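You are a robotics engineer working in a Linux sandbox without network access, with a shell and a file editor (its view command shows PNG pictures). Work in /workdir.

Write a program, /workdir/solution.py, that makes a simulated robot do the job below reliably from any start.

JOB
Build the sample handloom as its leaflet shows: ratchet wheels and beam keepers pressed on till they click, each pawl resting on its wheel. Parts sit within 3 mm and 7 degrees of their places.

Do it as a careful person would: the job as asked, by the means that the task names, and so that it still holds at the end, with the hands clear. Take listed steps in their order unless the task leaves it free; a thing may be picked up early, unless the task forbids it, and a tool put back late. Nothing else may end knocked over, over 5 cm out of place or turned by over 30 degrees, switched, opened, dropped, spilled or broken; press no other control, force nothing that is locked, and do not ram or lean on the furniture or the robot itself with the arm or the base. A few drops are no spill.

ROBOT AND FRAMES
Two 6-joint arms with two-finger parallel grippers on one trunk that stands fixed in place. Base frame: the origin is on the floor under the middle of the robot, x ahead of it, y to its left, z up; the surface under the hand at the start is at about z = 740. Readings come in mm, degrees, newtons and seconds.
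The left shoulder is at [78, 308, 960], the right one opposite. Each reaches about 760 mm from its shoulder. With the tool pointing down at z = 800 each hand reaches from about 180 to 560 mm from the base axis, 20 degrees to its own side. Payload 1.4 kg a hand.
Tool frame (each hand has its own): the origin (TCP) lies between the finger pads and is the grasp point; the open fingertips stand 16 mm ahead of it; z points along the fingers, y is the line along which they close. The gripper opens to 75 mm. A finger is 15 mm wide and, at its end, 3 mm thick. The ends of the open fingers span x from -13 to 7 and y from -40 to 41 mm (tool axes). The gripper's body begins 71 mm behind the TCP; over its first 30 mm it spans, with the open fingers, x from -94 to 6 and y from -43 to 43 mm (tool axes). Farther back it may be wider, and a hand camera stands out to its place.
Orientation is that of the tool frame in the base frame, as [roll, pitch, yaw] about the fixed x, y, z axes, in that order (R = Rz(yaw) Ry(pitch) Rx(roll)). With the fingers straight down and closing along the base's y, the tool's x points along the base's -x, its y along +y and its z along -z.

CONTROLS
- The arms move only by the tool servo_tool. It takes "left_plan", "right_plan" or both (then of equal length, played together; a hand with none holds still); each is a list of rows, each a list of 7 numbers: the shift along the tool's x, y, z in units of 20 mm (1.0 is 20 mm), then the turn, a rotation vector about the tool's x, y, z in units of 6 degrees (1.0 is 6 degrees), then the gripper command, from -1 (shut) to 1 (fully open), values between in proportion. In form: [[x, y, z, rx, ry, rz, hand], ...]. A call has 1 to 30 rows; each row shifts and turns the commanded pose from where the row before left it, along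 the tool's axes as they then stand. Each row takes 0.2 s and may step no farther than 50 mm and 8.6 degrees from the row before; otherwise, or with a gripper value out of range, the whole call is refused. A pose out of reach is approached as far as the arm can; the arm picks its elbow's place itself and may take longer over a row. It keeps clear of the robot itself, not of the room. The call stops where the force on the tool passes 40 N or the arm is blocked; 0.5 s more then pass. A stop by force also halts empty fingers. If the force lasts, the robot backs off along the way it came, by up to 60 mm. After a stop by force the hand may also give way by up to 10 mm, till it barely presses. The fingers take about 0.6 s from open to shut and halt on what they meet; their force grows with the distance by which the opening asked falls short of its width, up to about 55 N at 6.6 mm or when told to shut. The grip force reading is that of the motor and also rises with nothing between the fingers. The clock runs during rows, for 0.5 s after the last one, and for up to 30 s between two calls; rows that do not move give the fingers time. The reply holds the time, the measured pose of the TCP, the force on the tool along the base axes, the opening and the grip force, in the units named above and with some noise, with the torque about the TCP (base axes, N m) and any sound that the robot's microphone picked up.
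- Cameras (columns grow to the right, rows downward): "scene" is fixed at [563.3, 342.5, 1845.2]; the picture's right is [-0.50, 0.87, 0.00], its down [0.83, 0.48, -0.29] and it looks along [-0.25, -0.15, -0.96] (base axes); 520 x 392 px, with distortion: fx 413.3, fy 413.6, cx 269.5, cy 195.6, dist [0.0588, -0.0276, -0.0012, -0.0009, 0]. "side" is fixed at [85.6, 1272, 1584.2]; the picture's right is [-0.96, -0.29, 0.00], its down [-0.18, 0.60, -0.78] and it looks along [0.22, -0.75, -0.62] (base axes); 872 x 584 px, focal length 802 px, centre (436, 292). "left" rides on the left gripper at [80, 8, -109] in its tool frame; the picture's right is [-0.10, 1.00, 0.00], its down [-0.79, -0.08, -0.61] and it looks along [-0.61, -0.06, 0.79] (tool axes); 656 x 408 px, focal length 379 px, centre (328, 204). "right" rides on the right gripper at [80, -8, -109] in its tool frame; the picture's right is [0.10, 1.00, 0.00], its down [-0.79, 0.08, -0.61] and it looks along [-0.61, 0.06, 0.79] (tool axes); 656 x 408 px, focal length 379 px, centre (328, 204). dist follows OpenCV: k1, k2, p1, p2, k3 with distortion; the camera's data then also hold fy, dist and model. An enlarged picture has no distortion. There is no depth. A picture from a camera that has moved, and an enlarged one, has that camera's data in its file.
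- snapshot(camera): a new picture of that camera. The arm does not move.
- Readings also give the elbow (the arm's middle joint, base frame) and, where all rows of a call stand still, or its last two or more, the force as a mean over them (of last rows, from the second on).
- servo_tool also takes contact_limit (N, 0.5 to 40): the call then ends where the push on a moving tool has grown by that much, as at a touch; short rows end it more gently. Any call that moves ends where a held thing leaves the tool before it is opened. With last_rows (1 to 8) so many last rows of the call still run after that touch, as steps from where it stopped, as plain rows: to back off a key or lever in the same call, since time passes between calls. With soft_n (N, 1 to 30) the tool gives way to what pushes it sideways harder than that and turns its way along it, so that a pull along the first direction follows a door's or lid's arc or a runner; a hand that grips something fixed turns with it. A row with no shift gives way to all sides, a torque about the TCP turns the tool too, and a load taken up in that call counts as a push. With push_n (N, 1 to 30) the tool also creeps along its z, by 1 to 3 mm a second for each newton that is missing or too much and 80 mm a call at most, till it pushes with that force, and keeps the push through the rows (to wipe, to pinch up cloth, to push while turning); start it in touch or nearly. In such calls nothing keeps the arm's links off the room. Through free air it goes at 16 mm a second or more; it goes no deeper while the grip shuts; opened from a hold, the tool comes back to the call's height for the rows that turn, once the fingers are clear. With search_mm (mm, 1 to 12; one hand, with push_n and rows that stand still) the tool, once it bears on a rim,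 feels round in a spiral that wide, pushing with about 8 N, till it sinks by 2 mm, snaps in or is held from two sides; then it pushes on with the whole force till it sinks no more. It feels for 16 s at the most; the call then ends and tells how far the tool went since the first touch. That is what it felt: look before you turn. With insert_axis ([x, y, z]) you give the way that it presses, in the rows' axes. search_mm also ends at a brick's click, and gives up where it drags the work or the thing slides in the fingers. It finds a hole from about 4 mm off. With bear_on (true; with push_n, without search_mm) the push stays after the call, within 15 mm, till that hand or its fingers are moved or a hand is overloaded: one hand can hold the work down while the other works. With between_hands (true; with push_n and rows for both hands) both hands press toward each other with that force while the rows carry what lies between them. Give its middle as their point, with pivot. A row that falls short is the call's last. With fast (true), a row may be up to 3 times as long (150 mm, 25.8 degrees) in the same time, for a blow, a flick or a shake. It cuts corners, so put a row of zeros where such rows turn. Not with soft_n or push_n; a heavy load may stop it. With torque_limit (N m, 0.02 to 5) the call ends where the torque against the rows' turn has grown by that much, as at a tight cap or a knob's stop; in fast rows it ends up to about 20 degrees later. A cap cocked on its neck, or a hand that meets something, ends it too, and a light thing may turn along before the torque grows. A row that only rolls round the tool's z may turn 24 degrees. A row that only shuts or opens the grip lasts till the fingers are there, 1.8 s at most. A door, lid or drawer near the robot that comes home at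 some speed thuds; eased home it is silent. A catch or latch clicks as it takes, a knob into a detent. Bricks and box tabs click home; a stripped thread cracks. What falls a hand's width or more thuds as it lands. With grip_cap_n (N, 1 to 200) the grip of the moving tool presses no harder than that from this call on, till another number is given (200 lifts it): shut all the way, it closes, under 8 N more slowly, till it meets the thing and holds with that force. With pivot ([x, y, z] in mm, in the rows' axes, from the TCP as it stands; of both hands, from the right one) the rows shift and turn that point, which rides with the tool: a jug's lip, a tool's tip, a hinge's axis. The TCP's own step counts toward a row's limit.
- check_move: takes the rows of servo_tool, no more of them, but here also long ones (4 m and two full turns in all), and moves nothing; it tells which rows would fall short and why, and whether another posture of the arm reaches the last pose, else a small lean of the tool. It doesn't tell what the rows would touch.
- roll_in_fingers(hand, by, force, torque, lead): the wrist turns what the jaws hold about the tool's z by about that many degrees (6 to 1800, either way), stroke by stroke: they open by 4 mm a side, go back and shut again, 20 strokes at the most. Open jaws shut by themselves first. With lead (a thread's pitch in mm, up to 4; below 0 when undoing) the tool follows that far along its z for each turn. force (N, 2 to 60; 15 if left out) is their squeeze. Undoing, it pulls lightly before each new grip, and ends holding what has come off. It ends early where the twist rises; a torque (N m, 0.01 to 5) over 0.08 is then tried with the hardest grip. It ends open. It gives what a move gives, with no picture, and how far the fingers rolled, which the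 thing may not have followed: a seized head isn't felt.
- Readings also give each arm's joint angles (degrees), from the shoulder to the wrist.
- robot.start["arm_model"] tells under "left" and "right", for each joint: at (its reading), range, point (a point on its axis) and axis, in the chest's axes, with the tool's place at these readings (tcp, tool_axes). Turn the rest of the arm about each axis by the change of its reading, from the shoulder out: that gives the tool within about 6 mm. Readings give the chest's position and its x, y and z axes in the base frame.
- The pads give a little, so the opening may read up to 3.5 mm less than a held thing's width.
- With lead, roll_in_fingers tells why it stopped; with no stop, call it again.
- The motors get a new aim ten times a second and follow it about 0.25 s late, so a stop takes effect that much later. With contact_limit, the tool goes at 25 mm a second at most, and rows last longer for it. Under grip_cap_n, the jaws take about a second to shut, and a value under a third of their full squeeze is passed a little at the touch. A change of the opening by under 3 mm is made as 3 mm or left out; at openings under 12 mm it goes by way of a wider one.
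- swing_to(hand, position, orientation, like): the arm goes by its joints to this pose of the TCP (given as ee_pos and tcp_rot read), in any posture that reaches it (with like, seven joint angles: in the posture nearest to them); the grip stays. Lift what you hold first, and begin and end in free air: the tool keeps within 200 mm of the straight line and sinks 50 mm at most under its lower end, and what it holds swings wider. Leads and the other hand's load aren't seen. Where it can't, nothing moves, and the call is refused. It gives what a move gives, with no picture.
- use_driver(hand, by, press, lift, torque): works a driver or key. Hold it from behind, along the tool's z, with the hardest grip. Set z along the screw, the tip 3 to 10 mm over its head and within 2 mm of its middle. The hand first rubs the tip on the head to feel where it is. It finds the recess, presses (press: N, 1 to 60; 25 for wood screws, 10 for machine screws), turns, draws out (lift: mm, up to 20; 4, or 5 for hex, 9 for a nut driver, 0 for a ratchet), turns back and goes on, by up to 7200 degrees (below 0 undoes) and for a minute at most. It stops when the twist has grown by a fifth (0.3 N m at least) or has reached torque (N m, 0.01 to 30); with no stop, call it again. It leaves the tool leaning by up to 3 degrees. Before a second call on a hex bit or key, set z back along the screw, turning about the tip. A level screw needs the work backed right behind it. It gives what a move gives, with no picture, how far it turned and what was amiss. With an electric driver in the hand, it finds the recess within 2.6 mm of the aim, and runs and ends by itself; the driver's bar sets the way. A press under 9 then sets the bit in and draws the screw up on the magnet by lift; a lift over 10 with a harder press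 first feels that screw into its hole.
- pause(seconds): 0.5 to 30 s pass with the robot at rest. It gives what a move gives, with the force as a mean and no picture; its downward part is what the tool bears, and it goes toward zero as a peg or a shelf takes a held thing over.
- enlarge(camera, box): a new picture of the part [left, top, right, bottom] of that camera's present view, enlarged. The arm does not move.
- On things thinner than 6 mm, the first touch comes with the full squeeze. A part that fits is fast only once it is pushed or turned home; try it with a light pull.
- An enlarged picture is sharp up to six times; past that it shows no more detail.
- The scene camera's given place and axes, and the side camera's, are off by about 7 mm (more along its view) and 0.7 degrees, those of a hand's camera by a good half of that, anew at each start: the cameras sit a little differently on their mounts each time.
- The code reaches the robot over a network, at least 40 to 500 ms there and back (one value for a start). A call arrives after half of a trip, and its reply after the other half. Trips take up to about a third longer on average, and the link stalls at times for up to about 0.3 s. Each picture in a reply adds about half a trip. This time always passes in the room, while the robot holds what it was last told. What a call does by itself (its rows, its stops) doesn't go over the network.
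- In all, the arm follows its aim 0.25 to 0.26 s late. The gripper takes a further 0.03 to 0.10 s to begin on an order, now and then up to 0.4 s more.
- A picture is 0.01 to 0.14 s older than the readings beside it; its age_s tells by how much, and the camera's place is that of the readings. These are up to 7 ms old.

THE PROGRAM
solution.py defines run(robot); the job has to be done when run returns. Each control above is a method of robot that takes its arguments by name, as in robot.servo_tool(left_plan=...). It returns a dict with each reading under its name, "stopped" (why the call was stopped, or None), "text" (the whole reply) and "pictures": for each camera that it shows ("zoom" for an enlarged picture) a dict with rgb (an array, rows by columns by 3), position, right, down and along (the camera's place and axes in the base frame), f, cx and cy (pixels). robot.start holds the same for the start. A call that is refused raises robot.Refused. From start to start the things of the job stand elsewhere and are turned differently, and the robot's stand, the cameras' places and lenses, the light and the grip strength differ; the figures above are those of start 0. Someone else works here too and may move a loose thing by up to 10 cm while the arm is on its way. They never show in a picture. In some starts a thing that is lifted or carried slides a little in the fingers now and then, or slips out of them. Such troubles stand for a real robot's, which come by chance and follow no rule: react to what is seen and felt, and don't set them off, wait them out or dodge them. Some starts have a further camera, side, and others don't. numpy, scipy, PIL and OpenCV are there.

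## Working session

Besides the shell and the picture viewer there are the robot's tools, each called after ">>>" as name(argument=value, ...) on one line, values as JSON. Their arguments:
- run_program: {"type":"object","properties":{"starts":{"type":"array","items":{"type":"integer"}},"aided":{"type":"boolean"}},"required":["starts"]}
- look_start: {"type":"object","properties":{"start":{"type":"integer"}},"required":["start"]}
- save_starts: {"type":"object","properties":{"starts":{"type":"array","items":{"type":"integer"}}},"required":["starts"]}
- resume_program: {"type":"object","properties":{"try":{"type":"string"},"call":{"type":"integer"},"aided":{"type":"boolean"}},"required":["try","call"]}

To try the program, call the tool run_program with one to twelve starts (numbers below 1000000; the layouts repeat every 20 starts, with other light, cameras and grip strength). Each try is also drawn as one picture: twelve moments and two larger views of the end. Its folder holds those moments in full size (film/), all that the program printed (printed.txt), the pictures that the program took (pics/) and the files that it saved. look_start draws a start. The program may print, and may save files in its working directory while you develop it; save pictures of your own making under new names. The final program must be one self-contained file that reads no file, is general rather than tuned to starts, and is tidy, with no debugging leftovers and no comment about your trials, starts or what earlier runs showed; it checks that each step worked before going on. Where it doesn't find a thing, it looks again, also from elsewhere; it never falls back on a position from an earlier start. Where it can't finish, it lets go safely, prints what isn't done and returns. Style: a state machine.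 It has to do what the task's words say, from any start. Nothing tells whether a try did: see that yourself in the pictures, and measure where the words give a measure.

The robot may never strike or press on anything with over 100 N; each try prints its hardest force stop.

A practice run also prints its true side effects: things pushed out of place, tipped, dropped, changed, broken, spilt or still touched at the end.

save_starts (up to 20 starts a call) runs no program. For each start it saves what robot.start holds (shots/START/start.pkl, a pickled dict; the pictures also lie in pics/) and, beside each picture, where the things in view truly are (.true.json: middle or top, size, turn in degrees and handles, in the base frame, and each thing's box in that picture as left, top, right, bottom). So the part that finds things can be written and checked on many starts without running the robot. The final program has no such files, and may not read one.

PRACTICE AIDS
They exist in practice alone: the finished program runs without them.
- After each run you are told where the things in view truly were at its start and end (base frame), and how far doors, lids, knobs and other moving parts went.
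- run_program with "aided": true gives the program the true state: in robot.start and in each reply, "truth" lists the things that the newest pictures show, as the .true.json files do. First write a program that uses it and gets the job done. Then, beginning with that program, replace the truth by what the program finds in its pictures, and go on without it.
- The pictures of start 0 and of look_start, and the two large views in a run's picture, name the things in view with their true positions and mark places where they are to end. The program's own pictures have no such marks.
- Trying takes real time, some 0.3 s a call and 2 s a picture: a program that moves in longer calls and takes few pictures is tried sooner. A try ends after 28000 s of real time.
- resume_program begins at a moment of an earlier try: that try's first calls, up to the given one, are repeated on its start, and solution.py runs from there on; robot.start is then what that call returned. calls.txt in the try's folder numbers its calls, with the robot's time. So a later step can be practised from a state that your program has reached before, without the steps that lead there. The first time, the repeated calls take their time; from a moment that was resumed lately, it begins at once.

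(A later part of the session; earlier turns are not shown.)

```bash
cd /workdir && ls && wc -l src/*.py && cat src/h_build.py
```

```text
dev
pics
runs
shots
solution.py
src
src_old5
src_old6
src_old7
src_old8
src_old9
start0
v
    11 src/0_head.py
   213 src/a_geom.py
   132 src/b_models.py
   340 src/c_vision.py
   248 src/d_arm.py
   121 src/e_plan.py
   347 src/f_loom.py
   378 src/g_world.py
   677 src/h_build.py
  2467 total
# ---------------------------------------------------------------- putting a part in

class Insertion:
    """Leads the part in an arm's hand to its seat. Places are told as U, V and the way left to go.

    The arm is too soft to hit a narrow guide at once. So the part lands leaning and a little aside, with its low
    edge over the opening, and is swept across under a light press till that edge meets the guide's wall."""

    LIGHT, FIRM, PUSH = 3.5, 8.0, 4.5
    HOVER, ASTRAY, SPRING, ATTEMPTS = 8.0, 8.0, 2.5, 8

    def __init__(self, world, arm, fitting, seat):
        self.world, self.arm, self.fitting, self.seat, self.part = world, arm, fitting, seat, arm.load
        self.nose = fitting.nose * fitting.way @ seat[:3, :3]
        self.guides = [t for t, T in world.built.items() if gaps(self.part.shape, t.shape, (inv(T) @ seat)[None])[0] < 1.5]
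        self.signs, self.steep, self.leaning, self.shift = np.ones(2), 1.0, np.zeros(2, bool), np.zeros(3)

    @property
    def seated(self):
        return shifted(self.world.base.T @ self.seat, self.shift)

    @property
    def frame(self):
        way = self.fitting.way
        return pose(apply(self.seated, self.nose), self.world.base.T[:3, :3] @ np.column_stack([X, np.cross(X, way), -way]))

    @property
    def spot(self):
        return -self.fitting.aside * self.signs * self.leaning

    def tool(self, across, left):
        """The tool's pose for the part at a place, with its present lean."""
        u, v = np.radians(self.fitting.slant * self.signs * self.leaning * self.steep)
        return self.frame @ pose((*across, left), rot((-v, u, 0))) @ inv(self.frame) @ self.seated @ inv(self.arm.grip)

    def where(self, tool=None):
        return apply(inv(self.frame) @ (self.arm.tool if tool is None else tool) @ self.arm.grip, self.nose)

    def compliance(self):
        axes = self.frame[:3, :3]
        return axes.T @ self.arm.compliance(apply(self.frame, self.where())) @ axes

    def lead(self, across, left):
        self.arm.slide(self.tool(across, left), step=2.5)

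    def bear(self, press, push=(0, 0), across=None):
        """Presses the part along its way and pushes it across, in newtons."""
        at = self.where()
        across = np.clip(at[:2] if across is None else across, -self.ASTRAY - 2, self.ASTRAY + 2)
        self.arm.bear(self.tool(across, max(at[2], -5)), [(apply(self.frame, at), self.frame[:3, :3] @ (*push, -press))])

    def leans(self):
        """The ways of leaning the part, as signs and steepness, the roomiest first."""
        fitting, mover, options = self.fitting, self.world.mover(self.arm), []
        self.leaning = np.ones(2, bool)
        for steep, *signs in itertools.product((1.0, 0.5), *[(-1, 1) if slant > 0 else (-1,) for slant in fitting.slant]):
            self.signs, self.steep = np.array(signs), steep
            qs = self.arm.joints(np.array([self.tool(self.spot * share, fitting.entry + 5) for share in (0, 1)]))
            if np.isfinite(strain(qs)).all():
                options.append(((strain(qs) + cramped(mover.room(qs, 8.0) + 3)).sum() - 7 * steep, signs, steep))
        if not options:
            raise Setback('there is no room to lean the part')
        return [(np.array(signs), steep) for cost, signs, steep in sorted(options) if cost <= min(options)[0] + 3]

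    def measure(self):
        """Looks how the part and its guides stand to each other."""
        world, mouth = self.world, apply(self.frame, (0, 0, self.fitting.entry))
        fit = world.look(self.arm, starts=32, close=self.part, slack=2.5)
        if fit.support[self.part] < 0.55:
            fit = world.look(self.arm, starts=96, close=self.part, slack=7.0)
        if max(fit.shares(self.part, 12).values(), default=0) < 0.5:
            raise Setback(f'the {self.part.name} is not in the fingers as it was')
        if fit.share([world.base, *world.built]) < 0.45:
            raise Setback('the loom is not where it was')
        shifts = [apply(t.T @ inv(world.base.T @ world.built[t]), mouth) - mouth for t in self.guides]
        self.shift = np.mean(shifts or [np.zeros(3)], 0)

    def hover(self):
        """Brings the part before its guide as the cameras see it."""
        self.leaning, left = np.ones(2, bool), self.fitting.entry + self.HOVER
        self.arm.settle(self.tool(self.spot, left + 3), 2.0)
        self.measure()
        self.arm.settle(self.tool(self.spot, left), 1.5)

    def descend(self, press, free=False):
        """Moves the part on till it stalls under a press, and tells how far it has to go.

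        While it is free it is steered. Against a stop, that would drag it sideways, so there it is pressed."""
        fitting, at, aim = self.fitting, self.where(), self.where(self.arm.aimed)
        start, least, across, left, stalls = at[2], at[2], aim[:2], aim[2], 0
        while at[2] > -3 and stalls < 2:
            self.leaning &= at[2] > fitting.levels - 4
            if free:
                across = self.spot + np.clip(across + 0.6 * (self.spot - at[:2]) - self.spot, -3, 3)
                left -= np.clip(min(abs(left - level) for level in (*fitting.rims, fitting.short)) / 2, 2.5, 12)
                self.lead(across, left)
                at = self.where()
                free = at[2] - left < (3 if at[2] < fitting.entry + 2 else 6)
            else:
                if at[2] < start - 5:
                    press = self.FIRM if at[2] < min(fitting.rims) - 4 else self.LIGHT
                self.bear(press)
                at = self.where()
                across, left, free = at[:2], at[2] - 0.5, at[2] < least - self.SPRING
                stalls = 0 if at[2] < least - 0.8 else stalls + 1
            least = min(least, at[2])
        return at[2]

    def rewind(self, axis):
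        """Lifts the part off a rim, and lands it again where a sweep along an axis begins."""
        at = self.where()
        self.lead(at[:2], at[2] + 3)
        self.lead(np.where(np.arange(2) == axis, 1.3 * self.spot, at[:2]), at[2] + 3)
        self.bear(self.LIGHT)

    def sweep(self, axis, sign, beyond):
        """Pushes the part across till it sinks or stays at least so far beyond its middle, and sets it upright."""
        way, softness, give = np.eye(2)[axis] * sign, self.compliance()[axis, axis], self.fitting.give[axis]
        start, trail = self.where(), [-np.inf] * 2
        for offset in np.arange(1, 16) * max(3.5, 0.5 * softness):
            self.bear(self.LIGHT, offset / softness * way, start[:2])
            at = self.where()
            trail.append(at[:2] @ way)
            stays = trail[-1] > beyond + give and trail[-1] - trail[-3] < 1.0
            hard = offset - (trail[-1] - start[:2] @ way) > self.PUSH * softness
            if at[2] < start[2] - 3.5 or stays or hard or trail[-1] > self.ASTRAY + give - 3:
                break
        self.bear(self.LIGHT + 1.5, 0.8 * way)
        self.leaning[axis] = False
        self.bear(self.LIGHT + 1.5, 0.8 * way)

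    def attempt(self):
        """Lands the part and sweeps it over each rim that stops it. Tells whether it got home."""
        fitting = self.fitting
        queues = {rim: [(axes[k:], sign, beyond) for sign, beyond in ((1, 0.5), (-1, -1), (1, 2.5)) for k in range(len(axes))]
                  for rim, axes in fitting.rims.items()}
        self.hover()
        left = self.descend(self.LIGHT, free=True)
        while (np.abs(self.where()[:2]) < self.ASTRAY + fitting.give).all():
            if left < (5 if fitting.clicks else 2.5):
                return True
            rim = min(queues, key=lambda level: abs(level - left))
            if not queues[rim] or left > rim + 9:
                break
            axes, sign, beyond = queues[rim].pop(0)
            self.leaning[list(axes)] = sign > 0 and left > rim - 2.5
            if sign > 0 and self.where()[axes[0]] * self.signs[axes[0]] > 2:
                self.rewind(axes[0])
            self.sweep(axes[0], sign * self.signs[axes[0]], beyond)
            left = self.descend(self.FIRM)
        return False

    def back_off(self):
        self.bear(0)
        self.lead(self.where()[:2], self.fitting.entry + self.HOVER)

    def go_home(self):
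        for self.signs, self.steep in itertools.islice(itertools.cycle(self.leans()), self.ATTEMPTS):
            if self.attempt():
                return
            self.back_off()
        raise Setback(f'the {self.part.name} does not go in')

    def ease(self):
        """Takes the strain off the arm, so that it does not spring when the fingers open."""
        self.leaning[:] = False
        self.bear(2, across=self.where()[:2] * (self.fitting.give == 0))


class Threading(Insertion):
    """Leads a wheel or a pawl onto its pin, till the inner finger meets the loom.

    The loom's frame rocks away by some mm under the lightest push, so only the cameras tell how far the part is on."""

    ROCK, PUSH, SPRING = 7.0, 7.5, 4.5

    def bear(self, press, push=(0, 0), across=None):
        """The part is held to its line, since friction would carry the loose beam along with it."""
        super().bear(press, push, self.spot if across is None else across)

    def attempt(self):
        self.hover()
        self.shift = self.shift - self.ROCK * self.frame[:3, 2]
        self.descend(self.LIGHT, free=True)
        self.measure()
        at = self.where()
        if np.abs(at[:2]).max() > self.ASTRAY or at[2] < -self.ASTRAY:
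            return False
        if at[2] > self.fitting.short:
            self.sweep(V, self.signs[V], 0.5)
        self.leaning[:] = False
        for press in (3, 4, 5, 6, 7):
            self.bear(press)
        self.measure()
        at = self.where()
        return -self.ASTRAY < at[2] < self.fitting.short and np.linalg.norm(at[:2]) < self.ASTRAY

    def ease(self):
        self.bear(0)


class Laying(Insertion):
    """Lays the shuttle or a keeper into its notches. Nothing guides it along V, so it is set right by sight."""

    def ease(self):
        self.leaning[:] = False
        self.bear(0)
        if not self.arm.clicked:
            self.arm.settle(self.tool((0, 0), 4), 1.5, tries=1)
            self.measure()
            self.arm.settle(self.tool((0, 0), 3.5), 1.0, tries=2)
            self.lead(self.where(self.arm.aimed)[:2], -1.0)


class Press:
    """Presses a keeper home with the tips of the shut fingers. Points and turns are in the base's frame."""

    OPENING, MOST = 0.0, 27

    def __init__(self, world, seat):
        self.world, self.foothold, options = world, self.aim_at(seat), []
        for self.arm, self.R in itertools.product(world.arms, self.stances()):
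            tool = self.tool(self.foothold, self.OPENING)
            qs = self.arm.joints(np.array([shifted(tool, 8 * Z), tool @ pose(-Planner.BACK * Z)]))
            if np.isfinite(strain(qs)).all():
                aims = np.array([self.arm.strained(tool, self.pushes(tool, force)) for force in (0, self.MOST)])
                cost = strain(np.clip([*qs, aims[1]], LOWEST + 1, HIGHEST - 1)).mean() + np.abs(aims[1] - qs[0]).max() / 8
                options.append((cost + 8 * (1 + self.R[2, 2]), self.arm, self.R, qs, aims))
        options = [(cost + cramped(min(*Mover(arm, world.things, self.OPENING).room(qs, 8.0),
                                       *Mover.guard(arm, aims, self.OPENING) + 8), 2.0), arm, R)
                   for cost, arm, R, qs, aims in sorted(options, key=lambda option: option[0])[:60]]
        cost, self.arm, self.R = min(options, key=lambda option: option[0], default=(np.inf, None, None))
        if not np.isfinite(cost):
            raise Setback('there is no room to press the part home')

    @staticmethod
    def aim_at(seat):
        return seat[:3, 3] + 13 * Z

    @staticmethod
    def stances():
        return [turn(Y, a) @ turn(X, b) @ turn(Z, yaw) @ DOWN
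                for a in range(-40, 41, 20) for b in range(-40, 41, 20) for yaw in range(0, 360, 45)]

    def tip(self, opening):
        """The point of the tool that bears down."""
        return TIP - np.clip(60 * self.R[2] * (1, 1, 0), (-5.5, -2, 0), (5.5, 2, 0))

    def tool(self, point, opening):
        return self.world.base.T @ pose(point - self.R @ self.tip(opening), self.R)

    def pushes(self, tool, force):
        return [(apply(tool, self.tip(self.arm.opening)), -force * Z)]

    def where(self):
        return apply(inv(self.world.base.T) @ self.arm.tool, self.tip(self.arm.opening))

    def anchor(self):
        return np.r_[self.foothold[:2], self.where()[2]]

    def bear(self, force):
        tool = self.tool(self.anchor(), self.arm.opening)
        self.arm.bear(tool, self.pushes(tool, force))

    def land(self):
        arm, world = self.arm, self.world
        if not world.other(arm).watching:
            world.park(world.other(arm))
        arm.jaws(self.OPENING)
        world.reach(arm, self.tool(self.foothold, self.OPENING) @ pose(-30 * Z))
        world.look(arm, starts=24)
        arm.settle(self.tool(self.foothold + 8 * Z, self.OPENING))
        arm.slide(self.tool(self.foothold - 3 * Z, self.OPENING), step=2.0)

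    def step(self, force):
        """Presses with a force, and tells whether the fingers are still where they belong."""
        self.bear(force)
        return self.where()[2] > self.foothold[2] - 14

    def leave(self):
        self.arm.slide(self.arm.aimed @ pose(-Planner.BACK * Z), step=5.0)

    def run(self):
        """Presses ever harder till the part clicks, and tells whether it did."""
        self.land()
        self.arm.clicked = False
        for force in range(3, self.MOST + 1, 2):
            if not self.step(force) or self.arm.clicked:
                break
        for force in np.arange(force - 6, -6, -6).clip(0):
            self.bear(force)
        self.leave()
        return self.arm.clicked


class Clamp(Press):
    """Presses a wheel home: one fingertip leans on the beam's core, and the other one squeezes the wheel on.

    The beam lies loose, so it is that fingertip's friction that holds it against the push, and its load keeps the
    loom from sliding."""

    OPENING = 62.0

    @staticmethod
    def aim_at(seat):
        return np.array([seat[0, 3], -65, 55.6])

    @staticmethod
    def stances():
        return [turn(Y, lean) @ turn(X, 11) @ turn(Z, yaw) @ DOWN for lean in range(-40, 41, 10) for yaw in (0, 180)]

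    def tip(self, opening):
        return TIP + np.sign(self.R[1, 1]) * opening / 2 * Y

    def pushes(self, tool, force):
        inner = self.tip(self.arm.opening)
        return [(apply(tool, inner), -(force + 7) * Z), (apply(tool, inner * (1, -1, 1)), force * self.world.base.T[:3, 1])]
< truncated lines 343-371 >
    side, k = np.unravel_index(costs.argmin(), costs.shape)
    arm, tool, opening = world.arms[side], kind.tools[k], kind.openings[k]
    world.reach(arm, base.T @ tool @ pose(-Planner.BACK * Z))
    world.look(arm, starts=24)
    if not arm.seize(base.T @ tool, opening, kind.widths[k]):
        raise Setback('the fingers missed the base')
    grip, way, pull = inv(arm.tool) @ base.T, unit(goal[:3, 3] - base.T[:3, 3]), 1
    for T in line(arm.tool, goal @ inv(grip), 10.0):
        for pull in range(pull, 11):
            arm.bear(T, [(T[:3, 3], pull * way + 1.5 * Z)])
            if (T[:3, 3] - arm.tool[:3, 3]) @ way < 4:
                break
    arm.relax()
    moved = arm.tool @ grip
    base.T = flat(*moved[:2, 3], base.T[2, 3], heading(moved))
    arm.let_go(opening)
    world.park(arm)
    for holder in world.holders:
        world.refit(holder)


# ---------------------------------------------------------------- the job

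class Builder:
    """The state machine: each state does one thing, checks it, and returns the next state or raises a Setback."""

    PATIENCE, HOPELESS, MARGIN = 8, 1000.0, 15 * X

    def __init__(self, robot):
        self.world, self.steps = World(robot), leaflet_steps()
        self.place, self.legs, self.holding, self.insertion = None, [], None, None
        self.setbacks, self.misses, self.rested, self.hauls, self.inspections = 0, [], None, 0, 0

    def run(self, state):
        while state:
            try:
                state = state()
            except (Setback, self.world.robot.Refused) as setback:
                print(f'Setback: {setback}.')
                self.setbacks += 1
                state = self.recover if self.setbacks <= self.PATIENCE else self.give_up
                if self.setbacks > self.PATIENCE + 2:
                    break
        undone = [place.kind for place in self.places if not place.done]
        print('Not done: ' + ', '.join(undone) + '.' if undone else 'The loom is built.')

    @property
    def places(self):
        return [place for step in self.steps for place in step]

    @property
    def part(self):
        return self.place.part

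    @property
    def held(self):
        """The leg by which the part is in a hand, if it is."""
        if self.holding and self.holding.arm.load:
            self.holding.tool = inv(self.holding.arm.grip)
            return self.holding
        return None

    def planner(self):
        world, leeway = self.world, 3.5 if self.held else 1.8
        return Planner(world.arms, world.things, self.part, self.place, world.base.T, leeway, self.setbacks)

    def rise(self):
        for arm in self.world.arms:
            self.world.travel(arm, np.r_[arm.q[0], arm.parked[1:5], arm.q[5]])
            self.world.park(arm)
        return self.survey

    def survey(self):
        self.world.survey()
        return self.calibrate

    def calibrate(self):
        for arm in self.world.arms:
            self.world.calibrate(arm)
            self.world.park(arm)
        return self.lay_out

    def effort(self, base, whole=True):
        """What it would cost to build the loom with the base at a pose: the whole work, or just putting the parts in."""
        things, total = [Thing(t.name, t.shape, base if t.name == 'base' else t.T) for t in self.world.things], 0.0
        loose = list(things)
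        for place in itertools.takewhile(lambda _: whole or total < self.HOPELESS, self.places):
            part = loose.pop([t.name for t in loose].index(place.kind))
            planner = Planner(self.world.arms, things, part, place, base)
            total += min(planner.plan()[0] if whole else np.min(list(planner.last_costs.values())), self.HOPELESS)
            part.T = base @ place.home
        return total

    def lay_out(self):
        """The base is alike both ways round, so the pinned side goes where the hands work best."""
        base = self.world.base
        effort, base.T = min(((self.effort(T), T) for T in base.T @ kind_of('base').alike), key=lambda option: option[0])
        self.world.anchors[base] = base.T
        if not self.hauls:
            effort += self.effort(shifted(base.T, self.MARGIN), whole=False)
        return self.choose if effort < self.HOPELESS or self.hauls > 2 else self.draw_near

    def draw_near(self):
        """Moves the base to where the hands can work all round it. The trays tell how near the table surely reaches."""
        world, base, options = self.world, self.world.base, []
        trays = [t for t in world.holders if t is not base]
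        edge = min(apply(t.T, t.shape.corners)[:, 0].min() for t in trays)
        for nearer, turned in itertools.product(range(25, 151, 25), (-15, 0, 15)):
            goals = [shifted(base.T @ spun(Z, turned), (-nearer, aside, 0)) for aside in (0, 12, -12, 25, -25)]
            rooms = [Obstacles(trays).room([(base.shape, line(base.T, goal, 20.0))], 8.0).min() for goal in goals]
            goal = goals[np.argmax(rooms)]
            overhang = max(edge - apply(goal, base.shape.corners)[:, 0].min(), 0)
            if max(rooms) > 3 and overhang < 110:
                effort = min(self.effort(shifted(T, self.MARGIN), whole=False) for T in goal @ kind_of('base').alike)
                options.append((effort + overhang / 25 + nearer / 80 + abs(turned) / 15, goal))
        cost, goal = min(options, key=lambda option: option[0], default=(np.inf, None))
        if cost > self.HOPELESS:
            return self.choose
        self.hauls += 1
        haul(world, goal)
        return self.lay_out

    def choose(self):
        place = next((p for p in self.places if not p.done), None)
        if not place:
            return self.inspect
        self.place, self.setbacks, self.misses, self.rested = place, 0, [], None
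        place.part = next(t for t in self.world.named(place.kind) if t not in self.world.built)
        return self.plan

    def plan(self):
        held = self.held
        _, self.legs = self.planner().plan(held)
        if not self.legs:
            raise Setback(f'there is no way to bring the {self.part.name} to its place')
        if not held:
            return self.spot
        return {Leg.PLACE: self.carry, Leg.PASS: self.offer, Leg.PUT_DOWN: self.put_down}[self.legs[0].ending]

    def spot(self):
        """Brings the open hand before the part and looks where exactly that is."""
        world, leg, part, offered = self.world, self.legs[0], self.part, self.held
        arm, before = leg.arm, leg.tool @ pose(-Planner.BACK * Z)
        if not offered:
            world.park(world.other(arm))
        arm.jaws(OPEN if world.mover(arm, OPEN).room([arm.joints(part.T @ before)])[0] > 5 else leg.opening)
        world.reach(arm, part.T @ before)
        for _ in range(3):
            middle = apply(part.T, part.shape.middle)
            play = Freedom([part], middle, 2.5, 2) if offered else Freedom([part], middle, (2.5, 2.5, 0.7), (1, 1, 3))
            if world.look(arm, [part], [play], 24).support[part] < (0.45 if offered or self.setbacks else 0.6):
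                self.misses.append(middle)
                raise Setback(f'the {part.name} is not where it was')
            if apart(arm.tool, part.T @ before)[0] < 4:
                return self.grasp
            arm.settle(part.T @ before, 2.0)
        raise Setback(f'the hand does not get to the {part.name}')

    def grasp(self):
        leg, part, giving = self.legs[0], self.part, self.held
        arm = leg.arm
        if not arm.seize(part.T @ leg.tool, leg.opening, leg.width):
            raise Setback(f'the fingers missed the {part.name}')
        if not giving:
            self.rested = Thing(part.name, part.shape, part.T, part.holder)
        self.holding, self.place.fast = leg, False
        arm.take(part, inv(leg.tool))
        if giving:
            giving.arm.let_go(giving.opening)
        else:
            arm.slide(shifted(arm.aimed, Planner.LIFT * Z), step=8.0)
        arm.carry()
        return self.weigh

    def weigh(self):
        """Looks how the part sits in the fingers. If that can't be made out, it is put back."""
        arm = self.holding.arm
        for slack in (2.0, 7.0):
            if self.world.look(arm, starts=48, slack=slack).support[self.part] > 0.45:
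                return self.plan
            arm.grip = arm.flush
        self.legs = [self.held.until(self.rested.T, Leg.PUT_BACK)]
        return self.put_down

    def offer(self):
        leg = self.legs.pop(0)
        self.world.reach(leg.arm, leg.end @ leg.tool)
        self.world.look(leg.arm)
        return self.spot

    def put_down(self):
        world, leg, part = self.world, self.legs[0], self.part
        arm = leg.arm
        world.park(world.other(arm))
        world.reach(arm, shifted(leg.end, Planner.LIFT * Z) @ leg.tool)
        world.look(arm)
        arm.settle(shifted(leg.end, 8 * Z) @ inv(arm.grip))
        arm.slide(shifted(arm.aimed, -14 * Z), step=3.0)
        arm.slide(shifted(arm.tool, -2 * Z), step=5.0)
        arm.let_go(leg.opening)
        part.holder = world.holder_under(part)
        self.setbacks += 1
        if self.setbacks > self.PATIENCE:
            return self.finish
        return self.search if leg.ending == Leg.PUT_BACK else self.plan

    def carry(self):
        world, arm = self.world, self.legs[0].arm
        fitting, end = self.place.fitting, self.legs[0].end
        manner = {'wheel': Threading, 'pawl': Threading, 'keeper': Laying, 'shuttle': Laying}.get(self.part.name, Insertion)
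        insertion = manner(world, arm, fitting, inv(world.base.T) @ end)
        world.park(world.other(arm))
        world.reach(arm, insertion.tool((0, 0), fitting.entry + Planner.STAND_OFF))
        world.look(arm, starts=24)
        sought = [self.part, Thing(self.part.name, self.part.shape, end), *(insertion.guides or [world.base])]
        world.watch(world.other(arm), apply(insertion.frame, (0, 0, fitting.entry)), sought, (arm.tool @ arm.mount)[:3, 3])
        self.insertion = insertion
        return self.insert

    def insert(self):
        insertion = self.insertion
        insertion.arm.clicked = False
        insertion.go_home()
        insertion.ease()
        return self.release

    def release(self):
        leg, seat, self.insertion = self.legs.pop(0), self.insertion.seat, None
        self.world.build_in(self.part, self.place.settling @ seat)
        leg.arm.let_go(leg.opening)
        self.place.fast, self.place.pressed = leg.arm.clicked or not self.place.fitting.clicks, False
        return self.check if self.place.fast else self.press

    def press(self):
        manner = Clamp if self.part.name == 'wheel' else Press
        self.place.pressed = True
        self.place.fast = any(manner(self.world, self.world.built[self.part]).run() for _ in range(2))
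        if not self.place.fast:
            raise Setback(f'the {self.part.name} does not click')
        return self.check

    def sits(self, place, arm):
        """Looks, and if in doubt from elsewhere again, whether a part sits in its place.

        A part that has clicked home may lie hidden under others."""
        world, part = self.world, place.part
        for again in (False, True):
            if again:
                arm = world.show(apply(world.base.T, place.home[:3, 3]), part) or arm
            play = Freedom([part], part.T[:3, 3], 1.5 + 0.015 * (part.shape.high - part.shape.low), 2, part.T[:3, :3])
            fit = world.look(arm, [part], [play], 32, close=part)
            if fit.support[part] > 0.5 and fit.count[part] > 25 and place.holds(inv(world.base.T) @ part.T):
                return True
        return fit.count[part] <= 25 and place.fitting.clicks

    def check(self):
        arm = min(self.world.arms, key=lambda arm: apart(arm.tool, self.part.T)[0])
        if not self.sits(self.place, arm):
            raise Setback(f'the {self.part.name} is not in its place')
        self.place.done = True
        return self.choose

    def inspect(self):
        """Looks whether the parts that sit loosest are still in their places."""
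        self.inspections += 1
        for self.place in self.steps[-2] + self.steps[-1]:
            if not self.sits(self.place, self.world.nearest(self.world.base.T[:3, 3])):
                self.place.done, self.setbacks, self.misses, self.rested = False, 0, [], None
                return self.search if self.inspections < 4 else self.finish
        return self.finish

    def withdraw(self, arm):
        """Takes the strain off an arm, and draws it and its load back from whatever they touch."""
        arm.relax()
        if not arm.load and arm.opening > arm.asked + 3:
            arm.jaws(arm.opening + 8)
        for _ in range(2):
            if self.world.mover(arm).room([arm.q])[0] < 6:
                out = self.insertion.frame[:3, 2] if self.insertion else Z
                with contextlib.suppress(Setback):
                    arm.slide(shifted(arm.aimed, 40 * (out if arm.load else -arm.tool[:3, 2])), step=8.0)

    def recover(self):
        """Frees both hands after a setback, and takes the job up again from what is found."""
        for arm in sorted(self.world.arms, key=lambda arm: bool(arm.load)):
            self.withdraw(arm)
        self.insertion = None
        if not self.place:
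            return self.rise
        if not self.held:
            return self.search
        for holder in self.world.holders:
            self.world.refit(holder)
        return self.weigh

    def search(self):
        """Finds the trays, the base and the part anew."""
        world, part = self.world, self.part
        world.built.pop(part, None)
        if self.rested and apart(part.T, self.rested.T)[0] < Planner.LIFT + 30:
            part.T, part.holder = self.rested.T, self.rested.holder
        for arm in world.arms:
            world.park(arm)
        for holder in world.holders:
            world.refit(holder)
        self.rested = None
        if not Search(world, part, self.misses).run():
            raise Setback(f'the {part.name} is not to be found')
        part.holder, seat = world.holder_under(part), inv(world.base.T) @ part.T
        if not self.place.holds(seat) or self.place.pressed and not self.place.fast:
            return self.plan
        world.build_in(part, min(self.place.home @ kind_of(part.name).alike, key=lambda T: apart(T, seat)[1]))
        return self.press if self.place.fitting.clicks and not self.place.fast else self.check

    def give_up(self):
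        for arm in self.world.arms:
            self.withdraw(arm)
        if not self.held:
            return self.finish
        _, self.legs = min(self.planner().freeing([(0, self.held)], np.inf), key=lambda plan: plan[0], default=(0, []))
        return self.put_down if self.legs else self.finish

    def finish(self):
        for arm in self.world.arms:
            self.world.park(arm)
        return None


def run(robot):
    builder = Builder(robot)
    builder.run(builder.rise)
```

```bash
cd /workdir; cat dev/mk.py; cat dev/tr.py
```

```text
# mk.py [final] [resume=RUN:CALL] [stop=expr] [exp=file]
import sys,glob,re,base64,json,os,cv2
a=dict((x.split('=',1)+[1])[:2] for x in sys.argv[1:])
src='\n\n'.join(open(f).read().strip('\n')+'\n' for f in sorted(glob.glob('/workdir/src/*.py')))
if 'final' not in a:
    b=src[src.index('class Builder'):]
    states=sorted(set(re.findall(r'self\.(\w+)\b(?!\(|\.|\[)',' '.join(re.findall(r'return .*',b))))&set(re.findall(r'def (\w+)\(self\)',b))|{'rise','recover','give_up'}); states=[x for x in states if x not in('held','part','places')]
    head='\nSTATES=%r\nSTOP=%s\nEXPERIMENT=None\nRESUME=None\n'%(states,'lambda s,name:'+a['stop'] if 'stop' in a else None)
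    if 'resume' in a:
        run,call=a['resume'].split(':'); d=glob.glob('/workdir/runs/%s*'%run)[0]
        f=sorted(glob.glob(d+'/state%04d_*.pk'%int(call.split('_')[0])),key=os.path.getmtime); f=[x for x in f if '_' not in call or x.endswith(call.split('_',1)[1]+'.pk')][0]
        start=d.split('start')[-1]; cams={}
        for c in('scene','left','right'):
            g=[x for x in sorted(glob.glob('/workdir/runs/*_start%s/pics/000_%s.json'%(start,c)))][0]
            j=json.load(open(g)); j['rgb']=cv2.imread(g[:-4]+'png').shape; cams[c]=j
        head+='RESUME=%r\nCAMS=%r\n'%(base64.b64encode(open(f,'rb').read()),cams); print('resume',os.path.basename(d),os.path.basename(f))
    src+=head+open('/workdir/dev/debug.py').read()
    if 'exp' in a: src+='\n'+open(a['exp']).read()
compile(src,'s','exec'); open(a.get('out','/workdir/solution.py'),'w').write(src); print(len(src.split('\n')),'lines')
# tr.py RUN START part : compact traces of attempts
import sys,re
run,starts,part=sys.argv[1],sys.argv[2].split(','),sys.argv[3]
for st in starts:
    cur=[]
    for l in open('/workdir/runs/%s_start%s/log.txt'%(run,st)):
        m=re.match(r'(\d+) +(L|B\d+(?:\[.*?\])?|hover|measure).*?at \[(.*?)\]',l)
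        if m:
            u,v,w=map(float,m.group(3).split()); k=m.group(2); k=re.sub(r'\[.*\]','s',k)[:4] if k[0]=='B' else k[0]
            cur.append('%s %.0f,%.0f,%.0f'%(k,u,v,w))
        if 'ATTEMPT' in l:
            if part in l: 
                i=max(j for j,c in enumerate(cur) if c[0]=='h'); c=cur[i:]; c=[x for j,x in enumerate(c) if j==0 or x!=c[j-1]]
                print(st,l.split()[0],l.split()[-1],' '.join(c[:int(sys.argv[4]) if len(sys.argv)>4 else 60]).replace('-0,','0,'))
            cur=[]
```

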